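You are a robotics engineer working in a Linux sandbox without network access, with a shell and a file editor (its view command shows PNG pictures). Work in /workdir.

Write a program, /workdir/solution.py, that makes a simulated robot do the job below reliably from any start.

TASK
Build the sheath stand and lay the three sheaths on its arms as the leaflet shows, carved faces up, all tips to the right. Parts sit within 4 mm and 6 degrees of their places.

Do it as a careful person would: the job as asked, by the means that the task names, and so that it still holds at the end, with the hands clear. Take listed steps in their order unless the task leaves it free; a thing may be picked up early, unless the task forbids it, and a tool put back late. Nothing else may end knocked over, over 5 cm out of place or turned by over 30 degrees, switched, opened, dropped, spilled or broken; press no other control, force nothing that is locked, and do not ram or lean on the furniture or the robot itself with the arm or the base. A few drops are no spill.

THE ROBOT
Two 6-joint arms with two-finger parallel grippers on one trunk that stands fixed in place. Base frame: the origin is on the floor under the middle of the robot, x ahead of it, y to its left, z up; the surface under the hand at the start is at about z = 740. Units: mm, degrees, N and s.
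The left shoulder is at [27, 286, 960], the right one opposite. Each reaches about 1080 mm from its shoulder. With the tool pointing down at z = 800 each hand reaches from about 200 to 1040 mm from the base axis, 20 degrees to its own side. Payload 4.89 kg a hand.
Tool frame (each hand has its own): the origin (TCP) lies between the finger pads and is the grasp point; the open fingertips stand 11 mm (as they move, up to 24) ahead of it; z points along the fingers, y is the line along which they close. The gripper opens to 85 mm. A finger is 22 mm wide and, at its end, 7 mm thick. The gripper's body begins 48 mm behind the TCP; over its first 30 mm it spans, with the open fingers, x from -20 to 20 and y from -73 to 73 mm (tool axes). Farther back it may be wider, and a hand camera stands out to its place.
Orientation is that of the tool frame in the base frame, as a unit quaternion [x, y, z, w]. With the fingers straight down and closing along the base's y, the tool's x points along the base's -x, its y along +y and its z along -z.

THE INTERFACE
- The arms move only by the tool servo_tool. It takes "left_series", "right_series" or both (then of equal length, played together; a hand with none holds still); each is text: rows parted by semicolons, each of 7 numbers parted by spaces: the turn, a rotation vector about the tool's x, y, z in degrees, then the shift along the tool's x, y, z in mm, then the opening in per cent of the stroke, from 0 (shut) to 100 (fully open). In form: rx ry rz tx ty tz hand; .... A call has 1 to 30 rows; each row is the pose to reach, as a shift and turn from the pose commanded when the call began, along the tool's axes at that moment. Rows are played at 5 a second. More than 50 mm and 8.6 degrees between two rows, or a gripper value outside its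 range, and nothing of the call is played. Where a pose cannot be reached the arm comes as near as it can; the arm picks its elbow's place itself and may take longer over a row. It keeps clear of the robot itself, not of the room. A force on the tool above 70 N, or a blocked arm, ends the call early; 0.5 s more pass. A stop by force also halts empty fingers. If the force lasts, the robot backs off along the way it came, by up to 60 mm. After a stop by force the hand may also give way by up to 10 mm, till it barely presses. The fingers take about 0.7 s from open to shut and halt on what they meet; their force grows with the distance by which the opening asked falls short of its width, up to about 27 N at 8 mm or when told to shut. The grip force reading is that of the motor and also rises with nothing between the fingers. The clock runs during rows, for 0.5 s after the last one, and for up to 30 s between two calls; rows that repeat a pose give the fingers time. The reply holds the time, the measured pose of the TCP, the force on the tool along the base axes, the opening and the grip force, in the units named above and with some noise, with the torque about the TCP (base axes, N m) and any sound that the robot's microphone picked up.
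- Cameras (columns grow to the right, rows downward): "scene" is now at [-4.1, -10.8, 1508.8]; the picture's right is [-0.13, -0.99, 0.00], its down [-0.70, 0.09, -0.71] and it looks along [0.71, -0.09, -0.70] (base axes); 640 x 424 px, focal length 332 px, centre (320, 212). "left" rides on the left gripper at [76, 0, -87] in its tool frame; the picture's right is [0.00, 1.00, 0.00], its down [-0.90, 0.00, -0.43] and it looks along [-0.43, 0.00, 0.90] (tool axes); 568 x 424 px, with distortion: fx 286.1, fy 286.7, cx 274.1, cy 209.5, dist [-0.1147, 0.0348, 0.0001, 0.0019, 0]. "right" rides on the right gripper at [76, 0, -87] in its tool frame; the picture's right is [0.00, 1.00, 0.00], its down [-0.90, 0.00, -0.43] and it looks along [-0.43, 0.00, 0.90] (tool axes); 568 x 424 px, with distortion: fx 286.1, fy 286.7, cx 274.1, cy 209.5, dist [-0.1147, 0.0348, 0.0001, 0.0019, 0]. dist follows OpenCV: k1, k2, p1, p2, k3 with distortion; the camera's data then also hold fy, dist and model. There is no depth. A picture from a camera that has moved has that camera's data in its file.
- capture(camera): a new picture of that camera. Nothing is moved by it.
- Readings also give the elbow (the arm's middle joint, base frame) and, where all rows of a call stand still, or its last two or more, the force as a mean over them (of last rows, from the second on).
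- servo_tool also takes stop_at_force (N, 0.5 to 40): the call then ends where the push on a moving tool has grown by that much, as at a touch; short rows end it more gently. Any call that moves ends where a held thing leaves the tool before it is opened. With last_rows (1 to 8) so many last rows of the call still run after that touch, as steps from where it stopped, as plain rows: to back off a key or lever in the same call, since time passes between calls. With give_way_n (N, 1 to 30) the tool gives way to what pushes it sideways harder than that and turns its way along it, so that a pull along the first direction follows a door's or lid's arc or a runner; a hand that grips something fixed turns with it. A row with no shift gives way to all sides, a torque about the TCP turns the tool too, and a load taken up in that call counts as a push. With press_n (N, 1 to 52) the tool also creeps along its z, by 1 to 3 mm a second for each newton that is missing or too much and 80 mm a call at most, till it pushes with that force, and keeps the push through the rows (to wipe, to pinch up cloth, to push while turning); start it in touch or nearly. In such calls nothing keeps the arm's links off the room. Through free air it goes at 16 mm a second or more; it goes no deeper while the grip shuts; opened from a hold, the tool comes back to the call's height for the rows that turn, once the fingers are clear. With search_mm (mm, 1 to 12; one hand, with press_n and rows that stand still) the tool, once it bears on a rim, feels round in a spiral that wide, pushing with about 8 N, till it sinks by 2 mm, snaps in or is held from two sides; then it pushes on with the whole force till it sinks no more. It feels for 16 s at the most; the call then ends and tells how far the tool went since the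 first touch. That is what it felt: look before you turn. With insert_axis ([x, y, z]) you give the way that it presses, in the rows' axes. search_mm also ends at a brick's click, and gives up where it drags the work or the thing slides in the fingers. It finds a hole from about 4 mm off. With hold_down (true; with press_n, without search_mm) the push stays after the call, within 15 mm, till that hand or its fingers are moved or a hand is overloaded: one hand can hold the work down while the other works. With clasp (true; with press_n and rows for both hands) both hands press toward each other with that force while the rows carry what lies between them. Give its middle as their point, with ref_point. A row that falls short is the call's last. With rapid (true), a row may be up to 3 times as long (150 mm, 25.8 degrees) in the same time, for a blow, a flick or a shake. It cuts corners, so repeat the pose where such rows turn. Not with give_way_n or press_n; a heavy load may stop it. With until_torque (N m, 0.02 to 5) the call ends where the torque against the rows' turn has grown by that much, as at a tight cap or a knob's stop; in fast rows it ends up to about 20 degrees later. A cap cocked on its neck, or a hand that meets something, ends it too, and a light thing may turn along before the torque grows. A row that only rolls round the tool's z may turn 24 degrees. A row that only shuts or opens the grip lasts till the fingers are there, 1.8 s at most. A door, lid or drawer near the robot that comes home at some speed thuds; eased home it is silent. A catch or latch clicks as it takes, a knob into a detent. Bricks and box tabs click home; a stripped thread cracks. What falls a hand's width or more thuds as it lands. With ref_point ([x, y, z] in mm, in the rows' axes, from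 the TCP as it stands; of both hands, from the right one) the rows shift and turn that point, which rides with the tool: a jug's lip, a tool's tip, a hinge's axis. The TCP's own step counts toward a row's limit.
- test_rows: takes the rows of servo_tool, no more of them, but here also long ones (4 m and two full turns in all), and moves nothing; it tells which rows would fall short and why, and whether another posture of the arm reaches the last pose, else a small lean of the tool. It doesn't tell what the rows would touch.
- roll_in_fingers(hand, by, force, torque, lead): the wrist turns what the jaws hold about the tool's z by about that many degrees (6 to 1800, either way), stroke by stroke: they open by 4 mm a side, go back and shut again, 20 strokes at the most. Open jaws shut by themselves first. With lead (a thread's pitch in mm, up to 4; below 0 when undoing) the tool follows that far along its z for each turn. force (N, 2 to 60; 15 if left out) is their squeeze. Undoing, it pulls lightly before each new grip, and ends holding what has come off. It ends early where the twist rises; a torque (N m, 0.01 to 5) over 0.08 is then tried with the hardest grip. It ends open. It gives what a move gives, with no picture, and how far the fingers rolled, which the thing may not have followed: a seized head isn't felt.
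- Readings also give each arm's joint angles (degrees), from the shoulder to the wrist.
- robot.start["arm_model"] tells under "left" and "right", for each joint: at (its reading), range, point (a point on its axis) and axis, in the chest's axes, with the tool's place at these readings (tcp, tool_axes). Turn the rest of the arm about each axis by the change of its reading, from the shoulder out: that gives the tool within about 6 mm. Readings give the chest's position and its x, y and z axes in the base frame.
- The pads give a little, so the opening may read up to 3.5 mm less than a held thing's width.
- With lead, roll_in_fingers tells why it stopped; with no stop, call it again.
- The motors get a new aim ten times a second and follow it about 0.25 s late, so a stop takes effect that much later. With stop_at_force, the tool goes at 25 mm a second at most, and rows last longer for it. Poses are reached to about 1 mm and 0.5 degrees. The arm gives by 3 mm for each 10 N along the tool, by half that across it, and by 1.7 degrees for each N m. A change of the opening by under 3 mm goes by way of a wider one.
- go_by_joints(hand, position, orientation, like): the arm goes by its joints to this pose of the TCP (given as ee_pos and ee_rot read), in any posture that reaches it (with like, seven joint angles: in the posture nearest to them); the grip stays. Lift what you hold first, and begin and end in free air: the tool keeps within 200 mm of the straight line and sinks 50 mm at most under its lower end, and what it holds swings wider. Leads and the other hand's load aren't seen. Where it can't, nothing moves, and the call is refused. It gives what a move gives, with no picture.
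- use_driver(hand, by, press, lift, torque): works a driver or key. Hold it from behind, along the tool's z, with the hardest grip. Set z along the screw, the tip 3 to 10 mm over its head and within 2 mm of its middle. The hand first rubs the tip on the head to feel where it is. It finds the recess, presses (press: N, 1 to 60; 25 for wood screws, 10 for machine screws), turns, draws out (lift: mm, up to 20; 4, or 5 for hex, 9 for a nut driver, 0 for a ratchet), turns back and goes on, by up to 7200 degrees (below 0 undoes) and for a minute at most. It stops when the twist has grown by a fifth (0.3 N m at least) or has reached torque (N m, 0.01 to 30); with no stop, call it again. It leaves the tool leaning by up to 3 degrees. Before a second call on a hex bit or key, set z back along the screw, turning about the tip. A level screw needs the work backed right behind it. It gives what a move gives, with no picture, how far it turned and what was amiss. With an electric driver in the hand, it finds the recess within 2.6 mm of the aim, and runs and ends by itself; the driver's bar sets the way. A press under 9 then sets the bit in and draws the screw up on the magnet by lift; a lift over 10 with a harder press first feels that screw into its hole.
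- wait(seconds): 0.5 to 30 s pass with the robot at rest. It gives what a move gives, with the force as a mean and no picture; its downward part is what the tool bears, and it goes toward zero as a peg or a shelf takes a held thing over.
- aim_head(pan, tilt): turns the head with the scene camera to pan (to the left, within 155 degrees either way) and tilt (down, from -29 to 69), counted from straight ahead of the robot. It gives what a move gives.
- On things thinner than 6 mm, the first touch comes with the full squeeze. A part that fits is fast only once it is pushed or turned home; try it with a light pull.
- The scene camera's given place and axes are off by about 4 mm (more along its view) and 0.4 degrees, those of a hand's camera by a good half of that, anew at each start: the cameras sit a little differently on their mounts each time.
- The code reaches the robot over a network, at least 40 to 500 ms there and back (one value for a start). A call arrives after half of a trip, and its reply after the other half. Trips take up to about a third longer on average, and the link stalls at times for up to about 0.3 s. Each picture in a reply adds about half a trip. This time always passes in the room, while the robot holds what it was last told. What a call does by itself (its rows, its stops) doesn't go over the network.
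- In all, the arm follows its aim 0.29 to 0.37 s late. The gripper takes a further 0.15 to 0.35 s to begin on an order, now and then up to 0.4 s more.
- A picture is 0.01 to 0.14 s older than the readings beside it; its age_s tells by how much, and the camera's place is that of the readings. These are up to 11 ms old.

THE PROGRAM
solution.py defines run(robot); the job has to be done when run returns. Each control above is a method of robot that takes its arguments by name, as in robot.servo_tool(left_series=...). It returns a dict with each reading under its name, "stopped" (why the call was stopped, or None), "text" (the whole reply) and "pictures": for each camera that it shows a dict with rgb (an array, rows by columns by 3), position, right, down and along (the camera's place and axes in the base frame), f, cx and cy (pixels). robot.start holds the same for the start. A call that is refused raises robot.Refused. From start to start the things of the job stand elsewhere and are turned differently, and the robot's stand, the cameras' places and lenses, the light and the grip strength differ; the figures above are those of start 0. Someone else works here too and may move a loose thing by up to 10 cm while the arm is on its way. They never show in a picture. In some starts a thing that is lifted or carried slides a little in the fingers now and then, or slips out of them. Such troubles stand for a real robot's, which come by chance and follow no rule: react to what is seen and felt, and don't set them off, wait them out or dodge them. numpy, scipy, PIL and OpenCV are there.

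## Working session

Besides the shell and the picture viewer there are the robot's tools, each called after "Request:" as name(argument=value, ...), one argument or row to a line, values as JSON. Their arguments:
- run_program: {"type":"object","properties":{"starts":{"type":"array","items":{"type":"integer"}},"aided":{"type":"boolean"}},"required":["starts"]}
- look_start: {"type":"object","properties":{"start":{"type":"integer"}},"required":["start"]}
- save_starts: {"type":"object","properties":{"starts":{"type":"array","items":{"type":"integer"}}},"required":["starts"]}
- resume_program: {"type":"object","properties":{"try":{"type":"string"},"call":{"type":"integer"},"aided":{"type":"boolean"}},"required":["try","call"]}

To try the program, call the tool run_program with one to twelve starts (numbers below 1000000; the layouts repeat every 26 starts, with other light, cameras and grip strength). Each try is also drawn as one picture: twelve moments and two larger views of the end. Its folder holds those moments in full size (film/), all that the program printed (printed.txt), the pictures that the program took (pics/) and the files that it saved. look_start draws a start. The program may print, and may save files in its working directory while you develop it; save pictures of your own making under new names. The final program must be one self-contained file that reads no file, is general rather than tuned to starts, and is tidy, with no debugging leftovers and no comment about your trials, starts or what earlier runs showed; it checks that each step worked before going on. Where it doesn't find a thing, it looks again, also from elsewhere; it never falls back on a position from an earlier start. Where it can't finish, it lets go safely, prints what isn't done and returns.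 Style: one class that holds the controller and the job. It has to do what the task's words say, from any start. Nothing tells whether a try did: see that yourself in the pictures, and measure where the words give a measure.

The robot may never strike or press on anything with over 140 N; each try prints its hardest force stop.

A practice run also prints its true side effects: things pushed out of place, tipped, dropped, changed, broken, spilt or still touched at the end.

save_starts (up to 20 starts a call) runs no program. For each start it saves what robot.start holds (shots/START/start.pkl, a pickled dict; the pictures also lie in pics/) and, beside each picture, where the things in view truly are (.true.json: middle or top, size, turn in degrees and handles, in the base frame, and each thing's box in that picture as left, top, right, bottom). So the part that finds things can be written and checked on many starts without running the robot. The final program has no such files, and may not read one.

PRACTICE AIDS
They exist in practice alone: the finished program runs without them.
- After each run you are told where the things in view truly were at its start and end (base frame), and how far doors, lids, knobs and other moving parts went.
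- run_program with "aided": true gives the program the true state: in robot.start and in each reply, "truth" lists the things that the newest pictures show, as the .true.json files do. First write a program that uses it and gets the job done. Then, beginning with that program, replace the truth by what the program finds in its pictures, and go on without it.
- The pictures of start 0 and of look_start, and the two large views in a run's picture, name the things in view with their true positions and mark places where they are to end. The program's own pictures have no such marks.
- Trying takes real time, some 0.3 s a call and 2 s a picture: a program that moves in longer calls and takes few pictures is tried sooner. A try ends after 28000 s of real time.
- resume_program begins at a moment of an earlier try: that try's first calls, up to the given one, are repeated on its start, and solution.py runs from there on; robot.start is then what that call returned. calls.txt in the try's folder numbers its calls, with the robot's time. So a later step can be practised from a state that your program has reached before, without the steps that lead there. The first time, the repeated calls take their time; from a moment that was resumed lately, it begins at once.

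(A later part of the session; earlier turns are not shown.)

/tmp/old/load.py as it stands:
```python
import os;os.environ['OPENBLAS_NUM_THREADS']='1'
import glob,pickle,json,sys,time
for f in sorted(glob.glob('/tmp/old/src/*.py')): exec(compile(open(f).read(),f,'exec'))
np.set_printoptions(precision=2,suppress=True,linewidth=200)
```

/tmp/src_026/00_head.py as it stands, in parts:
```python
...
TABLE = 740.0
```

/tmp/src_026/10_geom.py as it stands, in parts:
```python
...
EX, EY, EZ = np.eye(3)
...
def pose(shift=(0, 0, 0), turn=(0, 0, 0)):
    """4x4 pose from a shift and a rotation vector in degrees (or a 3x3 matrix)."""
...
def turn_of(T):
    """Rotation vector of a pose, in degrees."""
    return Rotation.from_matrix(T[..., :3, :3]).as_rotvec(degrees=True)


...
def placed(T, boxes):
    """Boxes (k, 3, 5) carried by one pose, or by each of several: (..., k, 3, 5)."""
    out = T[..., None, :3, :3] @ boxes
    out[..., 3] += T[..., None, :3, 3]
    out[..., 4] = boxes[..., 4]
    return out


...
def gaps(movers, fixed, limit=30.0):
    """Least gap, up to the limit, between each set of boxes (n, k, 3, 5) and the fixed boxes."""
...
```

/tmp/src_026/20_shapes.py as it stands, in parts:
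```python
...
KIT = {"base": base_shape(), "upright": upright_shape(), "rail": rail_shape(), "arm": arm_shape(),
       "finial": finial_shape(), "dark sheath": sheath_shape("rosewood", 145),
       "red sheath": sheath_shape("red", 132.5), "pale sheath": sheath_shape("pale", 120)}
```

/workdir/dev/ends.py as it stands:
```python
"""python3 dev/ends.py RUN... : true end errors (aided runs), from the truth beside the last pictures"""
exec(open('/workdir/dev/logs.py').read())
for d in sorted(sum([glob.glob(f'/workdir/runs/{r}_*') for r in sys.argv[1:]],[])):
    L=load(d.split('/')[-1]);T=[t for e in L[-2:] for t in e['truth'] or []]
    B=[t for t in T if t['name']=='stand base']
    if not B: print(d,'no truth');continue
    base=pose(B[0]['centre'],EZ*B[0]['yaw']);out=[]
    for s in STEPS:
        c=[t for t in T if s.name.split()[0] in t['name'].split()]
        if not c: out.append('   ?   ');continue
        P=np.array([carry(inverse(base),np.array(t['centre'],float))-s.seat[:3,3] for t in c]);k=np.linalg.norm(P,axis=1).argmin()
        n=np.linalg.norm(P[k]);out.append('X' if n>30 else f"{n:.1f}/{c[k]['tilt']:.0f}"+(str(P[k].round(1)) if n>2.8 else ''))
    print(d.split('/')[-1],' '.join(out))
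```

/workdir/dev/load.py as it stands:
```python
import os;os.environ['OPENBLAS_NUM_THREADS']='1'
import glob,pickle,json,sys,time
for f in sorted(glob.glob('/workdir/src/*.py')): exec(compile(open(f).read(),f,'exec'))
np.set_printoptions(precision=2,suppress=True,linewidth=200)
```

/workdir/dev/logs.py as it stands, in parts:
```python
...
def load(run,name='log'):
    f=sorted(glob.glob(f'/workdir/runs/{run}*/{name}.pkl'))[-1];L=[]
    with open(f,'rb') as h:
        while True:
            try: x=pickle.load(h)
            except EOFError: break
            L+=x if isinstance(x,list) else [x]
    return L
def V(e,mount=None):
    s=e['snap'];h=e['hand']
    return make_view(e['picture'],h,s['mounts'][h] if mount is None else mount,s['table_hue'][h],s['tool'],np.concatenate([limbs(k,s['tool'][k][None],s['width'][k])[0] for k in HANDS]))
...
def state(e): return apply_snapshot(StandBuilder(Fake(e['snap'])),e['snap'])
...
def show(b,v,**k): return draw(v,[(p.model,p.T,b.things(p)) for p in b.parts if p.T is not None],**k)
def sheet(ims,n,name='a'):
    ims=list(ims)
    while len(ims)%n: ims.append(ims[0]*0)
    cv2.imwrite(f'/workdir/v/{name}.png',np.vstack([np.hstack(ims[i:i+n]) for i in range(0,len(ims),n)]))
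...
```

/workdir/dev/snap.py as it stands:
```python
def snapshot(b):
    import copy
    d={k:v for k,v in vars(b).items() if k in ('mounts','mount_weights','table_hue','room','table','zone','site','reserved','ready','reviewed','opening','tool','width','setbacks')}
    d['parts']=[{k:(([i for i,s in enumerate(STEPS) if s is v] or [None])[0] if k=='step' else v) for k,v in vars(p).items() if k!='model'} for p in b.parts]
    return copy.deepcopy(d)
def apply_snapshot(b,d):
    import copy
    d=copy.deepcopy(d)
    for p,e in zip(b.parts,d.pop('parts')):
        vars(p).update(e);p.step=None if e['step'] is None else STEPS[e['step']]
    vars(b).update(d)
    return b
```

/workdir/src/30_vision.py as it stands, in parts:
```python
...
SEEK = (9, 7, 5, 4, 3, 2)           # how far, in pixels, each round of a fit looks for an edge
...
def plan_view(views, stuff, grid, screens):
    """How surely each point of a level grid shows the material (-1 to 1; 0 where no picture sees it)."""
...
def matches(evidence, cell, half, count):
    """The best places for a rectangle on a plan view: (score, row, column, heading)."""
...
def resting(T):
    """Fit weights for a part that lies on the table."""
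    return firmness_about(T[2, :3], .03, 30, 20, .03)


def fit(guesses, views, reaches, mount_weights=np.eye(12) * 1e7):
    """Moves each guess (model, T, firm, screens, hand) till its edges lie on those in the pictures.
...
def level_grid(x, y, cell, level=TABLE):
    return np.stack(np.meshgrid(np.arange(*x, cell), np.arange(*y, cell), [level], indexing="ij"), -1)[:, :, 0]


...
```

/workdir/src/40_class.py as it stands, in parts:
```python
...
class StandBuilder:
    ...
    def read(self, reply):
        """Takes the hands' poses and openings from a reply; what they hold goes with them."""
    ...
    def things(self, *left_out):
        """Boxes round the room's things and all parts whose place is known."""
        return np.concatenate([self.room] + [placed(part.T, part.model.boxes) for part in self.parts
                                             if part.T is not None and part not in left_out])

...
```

Request:
run_program(
  starts=[191,192,193,194,195,196,197,198,200,201,202,203],
  aided=true,
)

```text
start 191: the program ran to its end; ended at 844 s after 479 calls; force stops 0; side effects: none; picture: runs/029_start191/film.png
truly, at the start (base frame, mm): stand base middle [919.0, -8.0, 754.0], turned 119.0 degrees; stand upright middle [738.0, 213.0, 750.0], turned 109.0 degrees; brass finial middle [895.0, 184.0, 755.0], turned -163.0 degrees; stand arm middle [689.0, 137.0, 751.0], turned -83.0 degrees; stand arm middle [693.0, 78.0, 751.0], turned -112.0 degrees; stand arm middle [707.0, 25.0, 751.0], turned -104.0 degrees; stand upright middle [745.0, 306.0, 750.0], turned 82.0 degrees; brass finial middle [911.0, 255.0, 755.0], turned 163.0 degrees; stand arm middle [732.0, -24.0, 751.0], turned -101.0 degrees; stand arm middle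 [662.0, -66.0, 751.0], turned -80.0 degrees; stand arm middle [660.0, -129.0, 751.0], turned -85.0 degrees; stand rail middle [773.0, 410.0, 753.0], turned -154.0 degrees; dark finished sheath middle [897.0, -414.0, 750.0], turned 10.0 degrees; red finished sheath middle [822.0, -211.0, 750.0], turned 3.0 degrees; pale finished sheath middle [829.0, -299.0, 750.0], turned -171.0 degrees
truly, at the end (base frame, mm): stand base middle [846.0, 39.0, 754.0], turned -90.0 degrees; stand upright middle [874.0, 114.0, 861.0], turned -90.0 degrees; brass finial middle [863.0, 114.0, 978.0], turned -142.0 degrees; stand arm middle [824.0, -36.0, 818.0], turned -89.0 degrees; stand arm middle [826.0, 114.0, 873.0], turned -90.0 degrees; stand arm middle [826.0, 114.0, 818.0], turned -89.0 degrees; stand upright middle [874.0, -36.0, 861.0], turned -90.0 degrees; brass finial middle [861.0, -36.0, 978.0], turned 151.0 degrees; stand arm middle [825.0, -36.0, 873.0], turned -91.0 degrees; stand arm middle [825.0, 114.0, 928.0], turned -90.0 degrees; stand arm middle [825.0, -36.0, 928.0], turned -90.0 degrees; stand rail middle [888.0, 39.0, 950.0], turned 90.0 degrees; dark finished sheath middle [820.0, 37.0, 829.0], turned -91.0 degrees; red finished sheath middle [820.0, 40.0, 884.0], turned -91.0 degrees; pale finished sheath middle [821.0, 39.0, 939.0], turned -90.0 degrees
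Setback: the fingers met something on their way to the upright
The stand is built and the sheaths lie on it.

start 192: the program ran to its end; ended at 923 s after 455 calls; force stops 0; side effects: none; picture: runs/029_start192/film.png
truly, at the start (base frame, mm): stand base middle [911.0, 94.0, 754.0], turned 55.0 degrees; stand upright middle [762.0, 328.0, 750.0], turned 99.0 degrees; brass finial middle [630.0, 537.0, 755.0], turned -168.0 degrees; stand arm middle [708.0, 225.0, 751.0], turned -108.0 degrees; stand arm middle [648.0, 171.0, 751.0], turned -77.0 degrees; stand arm middle [670.0, 121.0, 751.0], turned -94.0 degrees; stand upright middle [743.0, 415.0, 750.0], turned 85.0 degrees; brass finial middle [842.0, 536.0, 755.0], turned 120.0 degrees; stand arm middle [665.0, 75.0, 751.0], turned 80.0 degrees; stand arm middle [695.0, 33.0, 751.0], turned -85.0 degrees; stand arm middle [692.0, -27.0, 751.0], turned -108.0 degrees; stand rail middle [845.0, 271.0, 753.0], turned 179.0 degrees; dark finished sheath middle [812.0, -390.0, 750.0], turned -152.0 degrees; red finished sheath middle [754.0, -124.0, 750.0], turned -170.0 degrees; pale finished sheath middle [745.0, -237.0, 750.0], turned -5.0 degrees
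truly, at the end (base frame, mm): stand base middle [877.0, 78.0, 754.0], turned -80.0 degrees; stand upright middle [892.0, 157.0, 861.0], turned -80.0 degrees; brass finial middle [905.0, 7.0, 978.0], turned -156.0 degrees; stand arm middle [843.0, 149.0, 818.0], turned -81.0 degrees; stand arm middle [844.0, 149.0, 928.0], turned -80.0 degrees; stand arm middle [870.0, 0.0, 873.0], turned -80.0 degrees; stand upright middle [917.0, 9.0, 861.0], turned -80.0 degrees; brass finial middle [879.0, 155.0, 978.0], turned 137.0 degrees; stand arm middle [869.0, 0.0, 928.0], turned -80.0 degrees; stand arm middle [869.0, 0.0, 818.0], turned -80.0 degrees; stand arm middle [844.0, 148.0, 873.0], turned -80.0 degrees; stand rail middle [918.0, 85.0, 950.0], turned 100.0 degrees; dark finished sheath middle [853.0, 73.0, 829.0], turned -80.0 degrees; red finished sheath middle [852.0, 73.0, 884.0], turned -80.0 degrees; pale finished sheath middle [852.0, 73.0, 939.0], turned -80.0 degrees
The stand is built and the sheaths lie on it.

start 193: the program ran to its end; ended at 832 s after 414 calls; force stops 0; side effects: none; picture: runs/029_start193/film.png
truly, at the start (base frame, mm): stand base middle [891.0, 20.0, 754.0], turned -41.0 degrees; stand upright middle [745.0, 218.0, 750.0], turned 99.0 degrees; brass finial middle [677.0, 397.0, 755.0], turned -88.0 degrees; stand arm middle [690.0, 135.0, 751.0], turned -42.0 degrees; stand arm middle [666.0, 73.0, 751.0], turned -88.0 degrees; stand arm middle [656.0, 11.0, 751.0], turned -89.0 degrees; stand upright middle [763.0, 296.0, 750.0], turned 81.0 degrees; brass finial middle [976.0, 270.0, 755.0], turned 76.0 degrees; stand arm middle [664.0, -22.0, 751.0], turned -86.0 degrees; stand arm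 middle [675.0, -93.0, 751.0], turned -173.0 degrees; stand arm middle [640.0, -162.0, 751.0], turned -6.0 degrees; stand rail middle [870.0, 492.0, 753.0], turned -113.0 degrees; dark finished sheath middle [833.0, -405.0, 750.0], turned -162.0 degrees; red finished sheath middle [800.0, -183.0, 750.0], turned -177.0 degrees; pale finished sheath middle [746.0, -275.0, 750.0], turned -175.0 degrees
truly, at the end (base frame, mm): stand base middle [861.0, 20.0, 754.0], turned -90.0 degrees; stand upright middle [889.0, 95.0, 861.0], turned -90.0 degrees; brass finial middle [876.0, 95.0, 978.0], turned -95.0 degrees; stand arm middle [841.0, -54.0, 818.0], turned -91.0 degrees; stand arm middle [840.0, 95.0, 873.0], turned -90.0 degrees; stand arm middle [839.0, -55.0, 873.0], turned -90.0 degrees; stand upright middle [890.0, -55.0, 861.0], turned -90.0 degrees; brass finial middle [877.0, -55.0, 977.0], turned 70.0 degrees; stand arm middle [840.0, 94.0, 928.0], turned -89.0 degrees; stand arm middle [840.0, 94.0, 818.0], turned -89.0 degrees; stand arm middle [841.0, -55.0, 928.0], turned -90.0 degrees; stand rail middle [903.0, 20.0, 950.0], turned 90.0 degrees; dark finished sheath middle [835.0, 20.0, 829.0], turned -90.0 degrees; red finished sheath middle [836.0, 19.0, 884.0], turned -88.0 degrees; pale finished sheath middle [836.0, 20.0, 939.0], turned -89.0 degrees
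Setback: the rail slipped out of the fingers
The stand is built and the sheaths lie on it.

start 194: the program ran to its end; ended at 1137 s after 548 calls; force stops 0; side effects: none; picture: runs/029_start194/film.png
truly, at the start (base frame, mm): stand base middle [930.0, 27.0, 754.0], turned 104.0 degrees; stand upright middle [721.0, 220.0, 750.0], turned 93.0 degrees; brass finial middle [742.0, 482.0, 755.0], turned -113.0 degrees; stand arm middle [624.0, 129.0, 751.0], turned -80.0 degrees; stand arm middle [752.0, 136.0, 751.0], turned -85.0 degrees; stand arm middle [769.0, 8.0, 751.0], turned -121.0 degrees; stand upright middle [745.0, 323.0, 750.0], turned 92.0 degrees; brass finial middle [960.0, 367.0, 755.0], turned 27.0 degrees; stand arm middle [630.0, 7.0, 751.0], turned 164.0 degrees; stand arm middle [727.0, -52.0, 751.0], turned -107.0 degrees; stand arm middle [735.0, -169.0, 751.0], turned 174.0 degrees; stand rail middle [745.0, 403.0, 753.0], turned 5.0 degrees; dark finished sheath middle [884.0, -457.0, 750.0], turned -35.0 degrees; red finished sheath middle [895.0, -201.0, 750.0], turned 179.0 degrees; pale finished sheath middle [763.0, -272.0, 750.0], turned -180.0 degrees
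truly, at the end (base frame, mm): stand base middle [829.0, 102.0, 754.0], turned -90.0 degrees; stand upright middle [857.0, 177.0, 861.0], turned -89.0 degrees; brass finial middle [845.0, 176.0, 978.0], turned -116.0 degrees; stand arm middle [808.0, 176.0, 873.0], turned -89.0 degrees; stand arm middle [809.0, 175.0, 928.0], turned -88.0 degrees; stand arm middle [808.0, 27.0, 928.0], turned -90.0 degrees; stand upright middle [857.0, 27.0, 861.0], turned -90.0 degrees; brass finial middle [845.0, 27.0, 978.0], turned -57.0 degrees; stand arm middle [808.0, 176.0, 818.0], turned -89.0 degrees; stand arm middle [808.0, 27.0, 818.0], turned -90.0 degrees; stand arm middle [808.0, 26.0, 873.0], turned -89.0 degrees; stand rail middle [871.0, 102.0, 950.0], turned 90.0 degrees; dark finished sheath middle [803.0, 102.0, 829.0], turned -90.0 degrees; red finished sheath middle [803.0, 102.0, 884.0], turned -90.0 degrees; pale finished sheath middle [804.0, 101.0, 939.0], turned -90.0 degrees
Setback: the dark sheath slipped out of the fingers
Setback: the red sheath slipped out of the fingers
Setback: the red sheath slipped out of the fingers
The stand is built and the sheaths lie on it.

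start 195: the program ran to its end; ended at 1018 s after 484 calls; force stops 0; side effects: none; picture: runs/029_start195/film.png
truly, at the start (base frame, mm): stand base middle [896.0, -19.0, 754.0], turned -104.0 degrees; stand upright middle [770.0, 214.0, 750.0], turned 93.0 degrees; brass finial middle [662.0, 119.0, 755.0], turned -76.0 degrees; stand arm middle [732.0, 135.0, 751.0], turned 119.0 degrees; stand arm middle [678.0, 73.0, 751.0], turned -79.0 degrees; stand arm middle [656.0, 24.0, 751.0], turned -102.0 degrees; stand upright middle [836.0, 335.0, 750.0], turned 97.0 degrees; brass finial middle [931.0, 182.0, 755.0], turned 61.0 degrees; stand arm middle [704.0, -25.0, 751.0], turned 101.0 degrees; stand arm middle [708.0, -96.0, 751.0], turned -84.0 degrees; stand arm middle [613.0, -82.0, 751.0], turned -167.0 degrees; stand rail middle [731.0, 480.0, 753.0], turned -23.0 degrees; dark finished sheath middle [885.0, -395.0, 750.0], turned 172.0 degrees; red finished sheath middle [807.0, -212.0, 750.0], turned -176.0 degrees; pale finished sheath middle [874.0, -302.0, 750.0], turned -5.0 degrees
truly, at the end (base frame, mm): stand base middle [897.0, -19.0, 754.0], turned -104.0 degrees; stand upright middle [942.0, 46.0, 861.0], turned -104.0 degrees; brass finial middle [930.0, 49.0, 978.0], turned -83.0 degrees; stand arm middle [895.0, 58.0, 873.0], turned -104.0 degrees; stand arm middle [859.0, -86.0, 873.0], turned -106.0 degrees; stand arm middle [895.0, 58.0, 928.0], turned -104.0 degrees; stand upright middle [906.0, -99.0, 861.0], turned -105.0 degrees; brass finial middle [894.0, -96.0, 978.0], turned 87.0 degrees; stand arm middle [859.0, -87.0, 928.0], turned -104.0 degrees; stand arm middle [858.0, -86.0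, 818.0], turned -105.0 degrees; stand arm middle [895.0, 58.0, 818.0], turned -103.0 degrees; stand rail middle [938.0, -29.0, 950.0], turned 76.0 degrees; dark finished sheath middle [872.0, -13.0, 829.0], turned -104.0 degrees; red finished sheath middle [871.0, -13.0, 884.0], turned -102.0 degrees; pale finished sheath middle [871.0, -13.0, 939.0], turned -105.0 degrees
Setback: the finial slipped out of the fingers
Setback: the finial slipped out of the fingers
Setback: the red sheath slipped out of the fingers
The stand is built and the sheaths lie on it.

start 196: the program ran to its end; ended at 590 s after 299 calls; force stops 0; side effects: none; picture: runs/029_start196/film.png
truly, at the start (base frame, mm): stand base middle [886.0, 7.0, 754.0], turned -93.0 degrees; stand upright middle [780.0, 228.0, 750.0], turned 96.0 degrees; brass finial middle [918.0, 398.0, 755.0], turned 94.0 degrees; stand arm middle [666.0, 118.0, 751.0], turned -88.0 degrees; stand arm middle [749.0, 52.0, 751.0], turned 79.0 degrees; stand arm middle [656.0, 43.0, 751.0], turned -143.0 degrees; stand upright middle [753.0, 336.0, 750.0], turned 92.0 degrees; brass finial middle [986.0, 317.0, 755.0], turned 148.0 degrees; stand arm middle [679.0, -27.0, 751.0], turned -89.0 degrees; stand arm middle [719.0, -80.0, 751.0], turned -50.0 degrees; stand arm middle [830.0, -154.0, 751.0], turned -78.0 degrees; stand rail middle [704.0, 464.0, 753.0], turned -27.0 degrees; dark finished sheath middle [813.0, -444.0, 750.0], turned -167.0 degrees; red finished sheath middle [781.0, -216.0, 750.0], turned -176.0 degrees; pale finished sheath middle [871.0, -319.0, 750.0], turned 7.0 degrees
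truly, at the end (base frame, mm): stand base middle [926.0, 4.0, 754.0], turned -123.0 degrees; stand upright middle [786.0, 520.0, 750.0], turned -90.0 degrees; brass finial middle [918.0, 398.0, 755.0], turned 94.0 degrees; stand arm middle [666.0, 118.0, 751.0], turned -88.0 degrees; stand arm middle [749.0, 52.0, 751.0], turned 79.0 degrees; stand arm middle [656.0, 43.0, 751.0], turned -143.0 degrees; stand upright middle [753.0, 336.0, 750.0], turned 92.0 degrees; brass finial middle [986.0, 317.0, 755.0], turned 148.0 degrees; stand arm middle [679.0, -27.0, 751.0], turned -89.0 degrees; stand arm middle [719.0, -80.0, 751.0], turned -50.0 degrees; stand arm middle [830.0, -154.0, 751.0], turned -78.0 degrees; stand rail middle [704.0, 464.0, 753.0], turned -27.0 degrees; dark finished sheath middle [813.0, -444.0, 750.0], turned -167.0 degrees; red finished sheath middle [781.0, -216.0, 750.0], turned -176.0 degrees; pale finished sheath middle [871.0, -319.0, 750.0], turned 7.0 degrees
Setback: the upright is not seen where it should be
Setback: the base was not found
Setback: the fingers met something on their way to the base
Setback: the fingers met something on their way to the base
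Setback: the fingers met something on their way to the base
Setback: the fingers met something on their way to the base
Setback: the fingers met something on their way to the base
Setback: the fingers met something on their way to the base
Setback: the fingers met something on their way to the base
Setback: the fingers met something on their way to the base
Not done: upright, upright, rail, arm, arm, arm, arm, arm, arm, finial, finial, dark sheath, red sheath, pale sheath

start 197: the program ran to its end; ended at 789 s after 373 calls; force stops 0; side effects: none; picture: runs/029_start197/film.png
truly, at the start (base frame, mm): stand base middle [876.0, 0.0, 754.0], turned -91.0 degrees; stand upright middle [785.0, 217.0, 750.0], turned 106.0 degrees; brass finial middle [940.0, 276.0, 755.0], turned -24.0 degrees; stand arm middle [691.0, 116.0, 751.0], turned -117.0 degrees; stand arm middle [660.0, 59.0, 751.0], turned -87.0 degrees; stand arm middle [660.0, 16.0, 751.0], turned -88.0 degrees; stand upright middle [714.0, 335.0, 750.0], turned 74.0 degrees; brass finial middle [951.0, 223.0, 755.0], turned 111.0 degrees; stand arm middle [727.0, -14.0, 751.0], turned -89.0 degrees; stand arm middle [740.0, -54.0, 751.0], turned -98.0 degrees; stand arm middle [777.0, -156.0, 751.0], turned 2.0 degrees; stand rail middle [758.0, 519.0, 753.0], turned 26.0 degrees; dark finished sheath middle [739.0, -377.0, 750.0], turned -174.0 degrees; red finished sheath middle [792.0, -239.0, 750.0], turned -180.0 degrees; pale finished sheath middle [780.0, -300.0, 750.0], turned -180.0 degrees
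truly, at the end (base frame, mm): stand base middle [876.0, 0.0, 754.0], turned -91.0 degrees; stand upright middle [906.0, 74.0, 861.0], turned -91.0 degrees; brass finial middle [894.0, 74.0, 978.0], turned -18.0 degrees; stand arm middle [857.0, 74.0, 818.0], turned -90.0 degrees; stand arm middle [857.0, 75.0, 873.0], turned -91.0 degrees; stand arm middle [854.0, -75.0, 873.0], turned -91.0 degrees; stand upright middle [903.0, -76.0, 861.0], turned -91.0 degrees; brass finial middle [890.0, -76.0, 978.0], turned 118.0 degrees; stand arm middle [854.0, -76.0, 928.0], turned -91.0 degrees; stand arm middle [857.0, 75.0, 928.0], turned -91.0 degrees; stand arm middle [854.0, -75.0, 818.0], turned -92.0 degrees; stand rail middle [918.0, -1.0, 950.0], turned -91.0 degrees; dark finished sheath middle [851.0, -1.0, 829.0], turned -91.0 degrees; red finished sheath middle [850.0, 0.0, 884.0], turned -92.0 degrees; pale finished sheath middle [850.0, 1.0, 939.0], turned -91.0 degrees
The stand is built and the sheaths lie on it.

start 198: the program ran to its end; ended at 1110 s after 499 calls; force stops 0; side effects: none; picture: runs/029_start198/film.png
truly, at the start (base frame, mm): stand base middle [940.0, 48.0, 754.0], turned 83.0 degrees; stand upright middle [741.0, 280.0, 750.0], turned 99.0 degrees; brass finial middle [778.0, -70.0, 755.0], turned -26.0 degrees; stand arm middle [636.0, 160.0, 751.0], turned 44.0 degrees; stand arm middle [819.0, 94.0, 751.0], turned 165.0 degrees; stand arm middle [730.0, 79.0, 751.0], turned -76.0 degrees; stand upright middle [769.0, 392.0, 750.0], turned 90.0 degrees; brass finial middle [982.0, 345.0, 755.0], turned 65.0 degrees; stand arm middle [663.0, 31.0, 751.0], turned -93.0 degrees; stand arm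 middle [709.0, -96.0, 751.0], turned -2.0 degrees; stand arm middle [647.0, -113.0, 751.0], turned -117.0 degrees; stand rail middle [879.0, 548.0, 753.0], turned -150.0 degrees; dark finished sheath middle [818.0, -346.0, 750.0], turned -5.0 degrees; red finished sheath middle [773.0, -180.0, 750.0], turned -179.0 degrees; pale finished sheath middle [719.0, -255.0, 750.0], turned 174.0 degrees
truly, at the end (base frame, mm): stand base middle [801.0, 19.0, 754.0], turned -80.0 degrees; stand upright middle [816.0, 98.0, 861.0], turned -80.0 degrees; brass finial middle [829.0, -52.0, 978.0], turned -35.0 degrees; stand arm middle [793.0, -58.0, 928.0], turned -80.0 degrees; stand arm middle [768.0, 89.0, 818.0], turned -80.0 degrees; stand arm middle [768.0, 89.0, 928.0], turned -80.0 degrees; stand upright middle [841.0, -50.0, 861.0], turned -80.0 degrees; brass finial middle [804.0, 95.0, 978.0], turned 93.0 degrees; stand arm middle [768.0, 89.0, 873.0], turned -80.0 degrees; stand arm middle [794.0, -59.0, 818.0], turned -79.0 degrees; stand arm middle [794.0, -59.0, 873.0], turned -80.0 degrees; stand rail middle [842.0, 27.0, 950.0], turned 100.0 degrees; dark finished sheath middle [776.0, 15.0, 829.0], turned -80.0 degrees; red finished sheath middle [775.0, 15.0, 884.0], turned -78.0 degrees; pale finished sheath middle [776.0, 14.0, 939.0], turned -80.0 degrees
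The stand is built and the sheaths lie on it.

start 200: the program ran to its end; ended at 771 s after 439 calls; force stops 0; side effects: none; picture: runs/029_start200/film.png
truly, at the start (base frame, mm): stand base middle [916.0, 39.0, 754.0], turned -83.0 degrees; stand upright middle [751.0, 232.0, 750.0], turned 97.0 degrees; brass finial middle [584.0, 60.0, 755.0], turned -152.0 degrees; stand arm middle [665.0, 105.0, 751.0], turned 99.0 degrees; stand arm middle [687.0, 62.0, 751.0], turned -91.0 degrees; stand arm middle [682.0, 31.0, 751.0], turned -91.0 degrees; stand upright middle [754.0, 350.0, 750.0], turned 80.0 degrees; brass finial middle [766.0, 130.0, 755.0], turned -79.0 degrees; stand arm middle [739.0, -7.0, 751.0], turned -90.0 degrees; stand arm middle [718.0, -52.0, 751.0], turned -104.0 degrees; stand arm middle [776.0, -133.0, 751.0], turned 121.0 degrees; stand rail middle [791.0, 493.0, 753.0], turned 16.0 degrees; dark finished sheath middle [788.0, -399.0, 750.0], turned -11.0 degrees; red finished sheath middle [776.0, -228.0, 750.0], turned -175.0 degrees; pale finished sheath middle [780.0, -300.0, 750.0], turned -180.0 degrees
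truly, at the end (base frame, mm): stand base middle [918.0, 39.0, 754.0], turned -82.0 degrees; stand upright middle [935.0, 117.0, 861.0], turned -82.0 degrees; brass finial middle [944.0, -34.0, 978.0], turned 96.0 degrees; stand arm middle [887.0, 110.0, 873.0], turned -82.0 degrees; stand arm middle [887.0, 110.0, 928.0], turned -82.0 degrees; stand arm middle [908.0, -38.0, 873.0], turned -82.0 degrees; stand upright middle [956.0, -32.0, 861.0], turned -81.0 degrees; brass finial middle [924.0, 116.0, 978.0], turned -60.0 degrees; stand arm middle [908.0, -39.0, 818.0], turned -82.0 degrees; stand arm middle [887.0, 110.0, 818.0], turned -82.0 degrees; stand arm middle [908.0, -39.0, 928.0], turned -81.0 degrees; stand rail middle [959.0, 45.0, 950.0], turned -82.0 degrees; dark finished sheath middle [893.0, 35.0, 829.0], turned -82.0 degrees; red finished sheath middle [892.0, 36.0, 884.0], turned -82.0 degrees; pale finished sheath middle [892.0, 35.0, 939.0], turned -82.0 degrees
Setback: the fingers did not close on the red sheath
The stand is built and the sheaths lie on it.

start 201: the program ran to its end; ended at 708 s after 386 calls; force stops 0; side effects: none; picture: runs/029_start201/film.png
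truly, at the start (base frame, mm): stand base middle [883.0, -107.0, 754.0], turned -80.0 degrees; stand upright middle [828.0, 93.0, 750.0], turned 98.0 degrees; brass finial middle [989.0, 118.0, 755.0], turned -54.0 degrees; stand arm middle [649.0, 12.0, 751.0], turned -123.0 degrees; stand arm middle [756.0, -99.0, 751.0], turned 3.0 degrees; stand arm middle [642.0, -56.0, 751.0], turned -74.0 degrees; stand upright middle [719.0, 229.0, 750.0], turned 82.0 degrees; brass finial middle [873.0, 210.0, 755.0], turned 175.0 degrees; stand arm middle [656.0, -135.0, 751.0], turned -97.0 degrees; stand arm middle [700.0, -213.0, 751.0], turned 169.0 degrees; stand arm middle [629.0, -239.0, 751.0], turned -114.0 degrees; stand rail middle [785.0, 367.0, 753.0], turned 12.0 degrees; dark finished sheath middle [890.0, -517.0, 750.0], turned 9.0 degrees; red finished sheath middle [774.0, -312.0, 750.0], turned -174.0 degrees; pale finished sheath middle [891.0, -414.0, 750.0], turned 175.0 degrees
truly, at the end (base frame, mm): stand base middle [883.0, -107.0, 754.0], turned -80.0 degrees; stand upright middle [898.0, -28.0, 861.0], turned -81.0 degrees; brass finial middle [885.0, -30.0, 978.0], turned -51.0 degrees; stand arm middle [850.0, -36.0, 928.0], turned -81.0 degrees; stand arm middle [849.0, -36.0, 818.0], turned -82.0 degrees; stand arm middle [850.0, -36.0, 873.0], turned -81.0 degrees; stand upright middle [923.0, -176.0, 861.0], turned -81.0 degrees; brass finial middle [911.0, -178.0, 978.0], turned 92.0 degrees; stand arm middle [875.0, -183.0, 818.0], turned -82.0 degrees; stand arm middle [875.0, -184.0, 928.0], turned -81.0 degrees; stand arm middle [875.0, -183.0, 873.0], turned -81.0 degrees; stand rail middle [924.0, -99.0, 950.0], turned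 -80.0 degrees; dark finished sheath middle [858.0, -110.0, 829.0], turned -81.0 degrees; red finished sheath middle [858.0, -111.0, 884.0], turned -81.0 degrees; pale finished sheath middle [856.0, -111.0, 939.0], turned -81.0 degrees
The stand is built and the sheaths lie on it.

start 202: the program ran to its end; ended at 772 s after 429 calls; force stops 0; side effects: none; picture: runs/029_start202/film.png
truly, at the start (base frame, mm): stand base middle [951.0, 98.0, 754.0], turned -76.0 degrees; stand upright middle [764.0, 326.0, 750.0], turned 96.0 degrees; brass finial middle [975.0, 443.0, 755.0], turned -55.0 degrees; stand arm middle [718.0, 240.0, 751.0], turned -120.0 degrees; stand arm middle [694.0, 168.0, 751.0], turned -111.0 degrees; stand arm middle [818.0, 136.0, 751.0], turned -18.0 degrees; stand upright middle [802.0, 446.0, 750.0], turned 88.0 degrees; brass finial middle [992.0, 280.0, 755.0], turned 172.0 degrees; stand arm middle [649.0, 44.0, 751.0], turned 17.0 degrees; stand arm middle [797.0, 47.0, 751.0], turned -61.0 degrees; stand arm middle [732.0, -29.0, 751.0], turned -87.0 degrees; stand rail middle [771.0, 522.0, 753.0], turned 3.0 degrees; dark finished sheath middle [887.0, -271.0, 750.0], turned 178.0 degrees; red finished sheath middle [853.0, -108.0, 750.0], turned -176.0 degrees; pale finished sheath middle [905.0, -200.0, 750.0], turned -179.0 degrees
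truly, at the end (base frame, mm): stand base middle [923.0, 99.0, 754.0], turned -79.0 degrees; stand upright middle [936.0, 178.0, 861.0], turned -80.0 degrees; brass finial middle [924.0, 176.0, 978.0], turned -40.0 degrees; stand arm middle [888.0, 170.0, 818.0], turned -80.0 degrees; stand arm middle [917.0, 22.0, 873.0], turned -79.0 degrees; stand arm middle [916.0, 21.0, 928.0], turned -78.0 degrees; stand upright middle [964.0, 31.0, 861.0], turned -79.0 degrees; brass finial middle [952.0, 28.0, 978.0], turned 174.0 degrees; stand arm middle [914.0, 20.0, 818.0], turned -78.0 degrees; stand arm middle [889.0, 169.0, 928.0], turned -79.0 degrees; stand arm middle [889.0, 169.0, 873.0], turned -78.0 degrees; stand rail middle [964.0, 107.0, 950.0], turned -79.0 degrees; dark finished sheath middle [898.0, 94.0, 828.0], turned -79.0 degrees; red finished sheath middle [897.0, 95.0, 884.0], turned -79.0 degrees; pale finished sheath middle [898.0, 94.0, 939.0], turned -78.0 degrees
The stand is built and the sheaths lie on it.

start 203: the program ran to its end; ended at 806 s after 424 calls; force stops 0; side effects: none; picture: runs/029_start203/film.png
truly, at the start (base frame, mm): stand base middle [909.0, 69.0, 754.0], turned 58.0 degrees; stand upright middle [727.0, 294.0, 750.0], turned 88.0 degrees; brass finial middle [893.0, 370.0, 755.0], turned 4.0 degrees; stand arm middle [653.0, 208.0, 751.0], turned -78.0 degrees; stand arm middle [702.0, 161.0, 751.0], turned -98.0 degrees; stand arm middle [723.0, 119.0, 751.0], turned -97.0 degrees; stand upright middle [727.0, 393.0, 750.0], turned 81.0 degrees; brass finial middle [869.0, 431.0, 755.0], turned -84.0 degrees; stand arm middle [670.0, 63.0, 751.0], turned -95.0 degrees; stand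 arm middle [656.0, 6.0, 751.0], turned -111.0 degrees; stand arm middle [690.0, -49.0, 751.0], turned 80.0 degrees; stand rail middle [722.0, 534.0, 753.0], turned 138.0 degrees; dark finished sheath middle [856.0, -389.0, 750.0], turned 131.0 degrees; red finished sheath middle [780.0, -120.0, 750.0], turned -178.0 degrees; pale finished sheath middle [731.0, -207.0, 750.0], turned 172.0 degrees
truly, at the end (base frame, mm): stand base middle [874.0, 80.0, 754.0], turned -79.0 degrees; stand upright middle [888.0, 159.0, 861.0], turned -79.0 degrees; brass finial middle [904.0, 9.0, 978.0], turned -80.0 degrees; stand arm middle [867.0, 2.0, 818.0], turned -79.0 degrees; stand arm middle [838.0, 149.0, 873.0], turned -79.0 degrees; stand arm middle [840.0, 150.0, 818.0], turned -79.0 degrees; stand upright middle [916.0, 11.0, 861.0], turned -79.0 degrees; brass finial middle [876.0, 157.0, 978.0], turned -61.0 degrees; stand arm middle [868.0, 2.0, 873.0], turned -79.0 degrees; stand arm middle [840.0, 150.0, 928.0], turned -79.0 degrees; stand arm middle [868.0, 2.0, 928.0], turned -79.0 degrees; stand rail middle [916.0, 87.0, 950.0], turned 101.0 degrees; dark finished sheath middle [849.0, 74.0, 829.0], turned -79.0 degrees; red finished sheath middle [849.0, 75.0, 884.0], turned -80.0 degrees; pale finished sheath middle [849.0, 75.0, 939.0], turned -79.0 degrees
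The stand is built and the sheaths lie on it.
```

```bash
cd /workdir; export OPENBLAS_NUM_THREADS=1; python3 dev/ends.py 029 | awk '{o=$1; for(i=2;i<=NF;i++) if ($i+0>2.7 || $i ~ /X|\/[0-9][0-9]/) o=o" "i-1":"$i; print o}' | tr '\n' ';'; echo; sed -n 1,42p runs/029_start196/dbg.txt | cut -c1-200; cat > t.py <<'E'
exec(open('/workdir/dev/logs.py').read())
L=load('029_start196');last=None
for k,e in enumerate(L):
    t=[(t['centre'],t['yaw']) for t in e['truth'] or [] if t['name']=='stand base'];T=e['snap']['parts'][0]['T']
    now=(t,None if T is None else (T[:3,3].round().tolist(),turn_of(T).round().tolist()))
    if now!=last and t: print(k,e['t'],e['hand'],now);last=now
E
python3 t.py | head -20
```

```text
029_start191;029_start192;029_start193;029_start194 8:2.9/2[;029_start195;029_start196 1:X 2:X 3:X 4:X 5:X 6:X 7:X 8:X 9:X 10:X 11:X 12:X 13:X 14:X;029_start197;029_start198;029_start200;029_start201;029_start202 5:3.2/2[;029_start203;
     face 1.0
survey [23s c16 v8 cpu28] missing [] mounts [ 2.93 -0.6  -0.26  0.04 -0.16 -0.02] [ 1.37  0.29 -3.38  0.    0.16  0.17] leaflet [1113.64   57.04  875.88]
MOUNT upright [-75.  28. 107.] [23s c16 v8 cpu28]
  close left upright [53s c18 v9 cpu29] grip [-14.14   0.     5.15] [ 0.94  0.   -0.34] [0. 1. 0.] 0.84/0.7 0.54/0.9 0.78/0.6 0.69/0.7
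     width 53.9 want 54 F [-0.4, -0.2, -0.1]
     hold False 0.09 moved [0. 0. 0.] [ 0. -0.  0.]
   LOST base [74s c27 v11 cpu49] 0.10/0.7 0.75/0.5 0.58/0.4 0.74/1.0 0.46/0.5
!!! [74s c27 v11 cpu49] the upright is not seen where it should be ['advance', 'mount', 'mount', 'bring', 'align', 'align'] 0.09/0.5 0.09/0.5 0.11/0.5 0.10/0.5 0.09/0.5 0.07/0.5
   LOOK FOR base [886.12   7.58 754.  ] [99s c29 v11 cpu49]
   FOUND [116s c38 v15 cpu51] None 0.32/0.8 0.26/0.8 0.27/0.8 0.34/0.7 0.28/0.7 0.37/0.7
!!! [189s c72 v32 cpu71] the base was not found ['advance', 'look_around'] 0.18/0.4 0.25/0.3 0.21/0.3 0.20/0.4 0.29/0.4 0.16/0.5
SET DOWN upright [196s c74 v32 cpu72]
     hold False 0.08 moved [0. 0. 0.] [ 0. -0.  0.]
     push 21.0 went 1.8 STOP F [-0.2, -0.9, -1.8]
   down at [730.69 552.44 750.  ] [-110.31   29.71  110.31] 0.82/0.4 0.42/1.0 0.85/0.8
   LOOK FOR base [886.12   7.58 754.  ] [232s c93 v40 cpu82]
   FOUND [256s c103 v44 cpu84] None 0.16/0.8 0.16/0.8 0.17/0.8 0.17/0.8 0.21/0.8 0.16/0.8
SLIDE [-7.67 55.02 32.56] left [288s c117 v49 cpu92]
  close left base [297s c120 v50 cpu93] grip [-105.2    22.71   21.66] [ 0.    0.5  -0.87] [-1.  0.  0.] 0.47/0.7
        truth-mine [ 9.48 17.85  0.01] tilt 0
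     push 28.4 went 11.3 STOP F [0.3, -0.7, 2.3]
!!! [305s c125 v50 cpu93] the fingers met something on their way to the base ['advance', 'prepare_site', 'slide_base', 'slide_base', 'take', 'close_on', 'close_on'] 0.47/0.7
   inspect [325s c140 v56 cpu95] 0.44/1.0 0.44/1.0
SLIDE [-24.52  31.71  22.61] left [325s c140 v56 cpu95]
  close left base [333s c143 v57 cpu96] grip [-105.2    22.71   21.66] [ 0.    0.5  -0.87] [-1.  0.  0.] 0.46/0.6
        truth-mine [ 9.39 17.84  0.01] tilt 0
     push 29.6 went 12.0 STOP F [1.8, -1.3, 2.6]
!!! [339s c146 v57 cpu96] the fingers met something on their way to the base ['advance', 'prepare_site', 'slide_base', 'slide_base', 'take', 'close_on', 'close_on'] 0.46/0.6
   inspect [358s c161 v63 cpu98] 0.44/1.0 0.44/1.0
SLIDE [-9.64 31.74 32.67] left [358s c161 v63 cpu99]
  close left base [367s c164 v64 cpu100] grip [-105.2    22.71   21.66] [ 0.    0.5  -0.87] [-1.  0.  0.] 0.46/0.6
        truth-mine [10.57 17.02  0.02] tilt 0
     push 28.3 went 10.6 STOP F [0.5, -0.2, 0.7]
!!! [374s c168 v64 cpu100] the fingers met something on their way to the base ['advance', 'prepare_site', 'slide_base', 'slide_base', 'take', 'close_on', 'close_on'] 0.46/0.6
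   inspect [395s c183 v70 cpu102] 0.44/1.0 0.44/1.0
SLIDE [-24.8   11.77  32.66] left [395s c183 v70 cpu103]
  close left base [404s c186 v71 cpu104] grip [-105.2    22.71   21.66] [ 0.    0.5  -0.87] [-1.  0.  0.] 0.48/0.6
        truth-mine [10.27 17.07  0.03] tilt 0
     push 27.2 went 10.1 STOP F [0.1, -1.3, 3.0]
!!! [414s c192 v71 cpu104] the fingers met something on their way to the base ['advance', 'prepare_site', 'slide_base', 'slide_base', 'take', 'close_on', 'close_on'] 0.48/0.6
   inspect [436s c207 v77 cpu106] 0.44/1.0 0.44/1.0
SLIDE [-24.72  31.85  42.63] left [436s c207 v77 cpu107]
0 2.7 left ([([886.0, 7.0, 754.0], -93.0)], None)
8 53.2 left ([([886.0, 7.0, 754.0], -93.0)], ([886.0, 8.0, 754.0], [0.0, -0.0, -93.0]))
9 73.9 left ([([925.0, 5.0, 754.0], -123.0)], ([886.0, 8.0, 754.0], [0.0, -0.0, -93.0]))
11 108.4 right ([([925.0, 5.0, 754.0], -123.0)], None)
49 297.2 left ([([925.0, 5.0, 754.0], -123.0)], ([913.0, -15.0, 754.0], [-0.0, -0.0, -123.0]))
50 314.6 left ([([925.0, 5.0, 754.0], -123.0)], ([916.0, -13.0, 754.0], [-0.0, -0.0, -123.0]))
56 332.8 left ([([925.0, 5.0, 754.0], -123.0)], ([915.0, -12.0, 754.0], [0.0, -0.0, -123.0]))
57 348.1 left ([([926.0, 4.0, 754.0], -123.0)], ([916.0, -13.0, 754.0], [0.0, -0.0, -123.0]))
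63 366.6 left ([([926.0, 4.0, 754.0], -123.0)], ([915.0, -12.0, 754.0], [0.0, -0.0, -123.0]))
64 383.8 left ([([926.0, 4.0, 754.0], -123.0)], ([915.0, -13.0, 754.0], [0.0, -0.0, -123.0]))
70 404.1 left ([([926.0, 4.0, 754.0], -123.0)], ([915.0, -12.0, 754.0], [0.0, -0.0, -123.0]))
71 424.6 left ([([926.0, 4.0, 754.0], -123.0)], ([916.0, -13.0, 754.0], [0.0, -0.0, -123.0]))
77 444.2 left ([([926.0, 4.0, 754.0], -123.0)], ([915.0, -12.0, 754.0], [0.0, -0.0, -123.0]))
78 462.1 left ([([926.0, 4.0, 754.0], -123.0)], ([916.0, -13.0, 754.0], [0.0, -0.0, -123.0]))
84 481.1 left ([([926.0, 4.0, 754.0], -123.0)], ([915.0, -12.0, 754.0], [0.0, -0.0, -123.0]))
85 498.5 left ([([926.0, 4.0, 754.0], -123.0)], ([916.0, -13.0, 754.0], [0.0, -0.0, -123.0]))
91 517.0 left ([([926.0, 4.0, 754.0], -123.0)], ([915.0, -12.0, 754.0], [0.0, -0.0, -123.0]))
92 534.9 left ([([926.0, 4.0, 754.0], -123.0)], ([916.0, -13.0, 754.0], [0.0, -0.0, -123.0]))
98 553.1 left ([([926.0, 4.0, 754.0], -123.0)], ([915.0, -12.0, 754.0], [0.0, -0.0, -123.0]))
99 570.3 left ([([926.0, 4.0, 754.0], -123.0)], ([916.0, -13.0, 754.0], [0.0, -0.0, -123.0]))
```

```bash
cd /workdir; cat > t.py <<'E'
exec(open('/workdir/dev/logs.py').read())
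L=load('029_start196');ims=[]
for k in (8,9,10,32,13,49):
    e=L[k];b=state(e);v=V(e);ims.append(show(b,v,scale=1));print(k,e['hand'],[(t['centre'],t['yaw'],t['tilt']) for t in e['truth'] if 'upright' in t['name']],[p.T[:3,3].round() for p in b.parts[1:3] if p.T is not None])
sheet(ims,3)
E
export OPENBLAS_NUM_THREADS=1; python3 t.py; sed -n 17,28p runs/029_start196/calls.txt | tr '\n' ' '
```

```text
8 left [([721.0, 225.0, 750.0], 105.0, 90), ([753.0, 336.0, 750.0], 92.0, 90)] [array([754., 335., 750.]), array([780., 228., 750.])]
9 left [([923.0, 113.0, 843.0], -93.0, 32), ([753.0, 336.0, 750.0], 92.0, 90)] [array([754., 335., 750.]), array([921.,  80., 895.])]
10 right [([923.0, 113.0, 843.0], -93.0, 32), ([753.0, 336.0, 750.0], 92.0, 90)] [array([754., 335., 750.]), array([921.,  80., 895.])]
32 left [([776.0, 528.0, 830.0], -31.0, 122), ([753.0, 336.0, 750.0], 92.0, 90)] [array([753., 336., 750.]), array([730., 554., 797.])]
13 right [([501.0, 380.0, 1070.0], 178.0, 96), ([753.0, 336.0, 750.0], 92.0, 90)] [array([754., 335., 750.]), array([ 563.,  380., 1062.])]
49 left [([786.0, 520.0, 750.0], -90.0, 90), ([753.0, 336.0, 750.0], 92.0, 90)] [array([754., 336., 750.]), array([727., 555., 750.])]
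17 53.2 s servo_tool 18 53.4 s capture 19 56.1 s servo_tool 20 57.3 s servo_tool 21 59.4 s servo_tool 22 61.5 s servo_tool 23 63.2 s servo_tool 24 69.2 s servo_tool 25 73.9 s servo_tool 26 74.0 s capture 27 74.3 s capture 28 94.0 s servo_tool 
```

View /workdir/v/a.png

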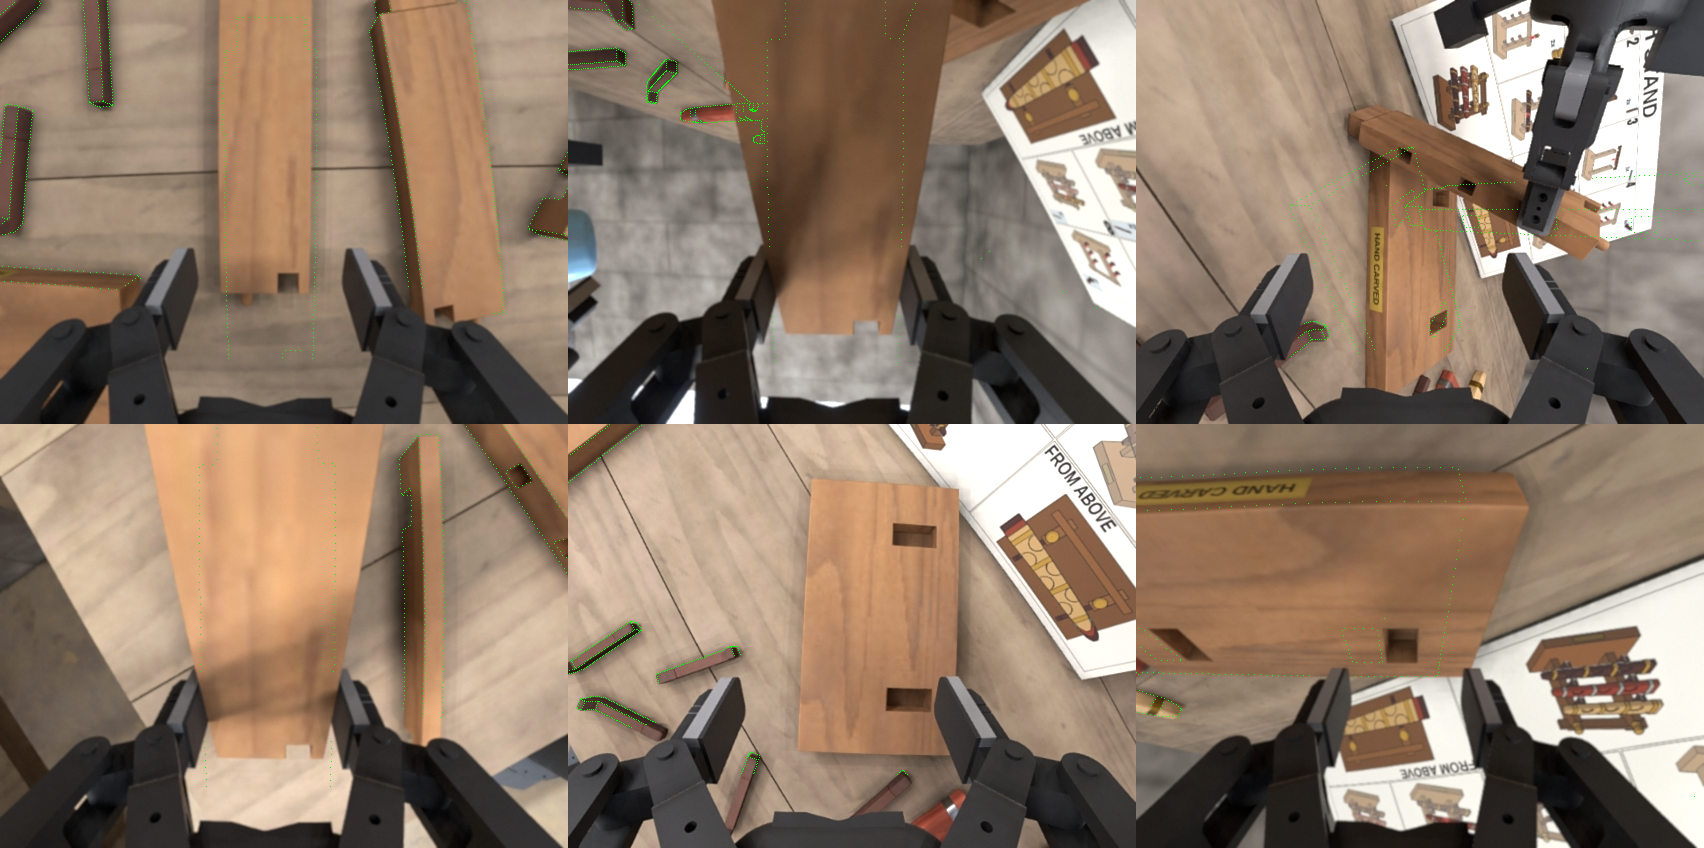

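```bash
cd /workdir; sed -n 128,150p src/30_vision.py; cat > t.py <<'E'
exec(open('/workdir/dev/logs.py').read())
L=load('029_start196');ims=[]
for ks in ((11,12,13,14),(40,41,42,43),(44,45,46),(46,47,48)):
    b=state(L[ks[-1]]);views=[V(L[k]) for k in ks];m=KIT['base']
    grid=level_grid(*b.table,3.0,TABLE+1.2*14);ev=plan_view(views,m.stuff,grid,b.things())
    print(ks,[(round(s,2),grid[r,c][:2],t) for s,r,c,t in matches(ev,3.0,np.array([125,70.]),3)])
    g=Record(model=m,T=pose((925,5,754),EZ*-123),firm=resting(np.eye(4)),screens=b.things(),hand=None);fit([g],views,SEEK);print('  true',g.score,g.T[:3,3],gaps(placed(g.T,m.boxes)[None],b.things()))
    ims.append(cv2.cvtColor(((ev[::-1,::-1]+1)*127).astype('u1'),cv2.COLOR_GRAY2BGR))
sheet(ims,2)
E
export OPENBLAS_NUM_THREADS=1; python3 t.py
```

```text
    """Which pixel places are in the picture, and clear of the robot and the screens."""
    blind = cv2.dilate(outline_mask(view, np.concatenate([screens, view.body])), np.ones((margin, margin), np.uint8))
    return within(view, pixels, margin) & (sample(blind, pixels) == 0)


def plan_view(views, stuff, grid, screens):
    """How surely each point of a level grid shows the material (-1 to 1; 0 where no picture sees it)."""
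    total, weights = np.zeros(grid.shape[:2]), np.zeros(grid.shape[:2])
    for view in views:
        local = carry(inverse(view.T), grid)
        pixels = project(view, local)
        seen = in_sight(view, pixels, screens) & (local[..., 2] > 30)
        weight = seen * ((view.T[2, 3] - grid[0, 0, 2]) / np.linalg.norm(local, axis=-1)) ** 4
        total += weight * (2 * sample(view.stuff[stuff], pixels) - 1)
        weights += weight
    return (total / (weights + .01)).astype(np.float32)


def matches(evidence, cell, half, count):
    """The best places for a rectangle on a plan view: (score, row, column, heading)."""
    reach = int(np.hypot(*half) / cell) + 7
    i, j = np.mgrid[-reach:reach + 1, -reach:reach + 1] * cell
    best, turns = np.full(evidence.shape, -9.0), np.zeros(evidence.shape)
(11, 12, 13, 14) [(np.float64(0.73), array([928.,   3.]), np.float64(55.0)), (np.float64(0.27), array([ 862., -105.]), np.float64(60.0)), (np.float64(0.25), array([997., 108.]), np.float64(55.0))]
  true 0.8227978204801372 [925.41   5.21 753.99] [-16.87]
(40, 41, 42, 43) [(np.float64(0.84), array([928.,   3.]), np.float64(55.0)), (np.float64(0.23), array([994., 111.]), np.float64(60.0)), (np.float64(0.22), array([ 862., -105.]), np.float64(60.0))]
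  true 0.7980821708310673 [925.77   4.78 754.01] [-17.17]
(44, 45, 46) [(np.float64(0.61), array([931.,   9.]), np.float64(65.0)), (np.float64(0.22), array([ 877., -105.]), np.float64(95.0)), (np.float64(0.21), array([991., 120.]), np.float64(55.0))]
  true 0.7882163371929887 [925.6    5.31 754.  ] [-17.04]
(46, 47, 48) [(np.float64(0.6), array([922.,  -9.]), np.float64(55.0)), (np.float64(0.25), array([967., 114.]), np.float64(75.0)), (np.float64(0.21), array([829.,  -3.]), np.float64(140.0))]
  true 0.8521832900890429 [925.66   5.28 754.  ] [-17.06]
```

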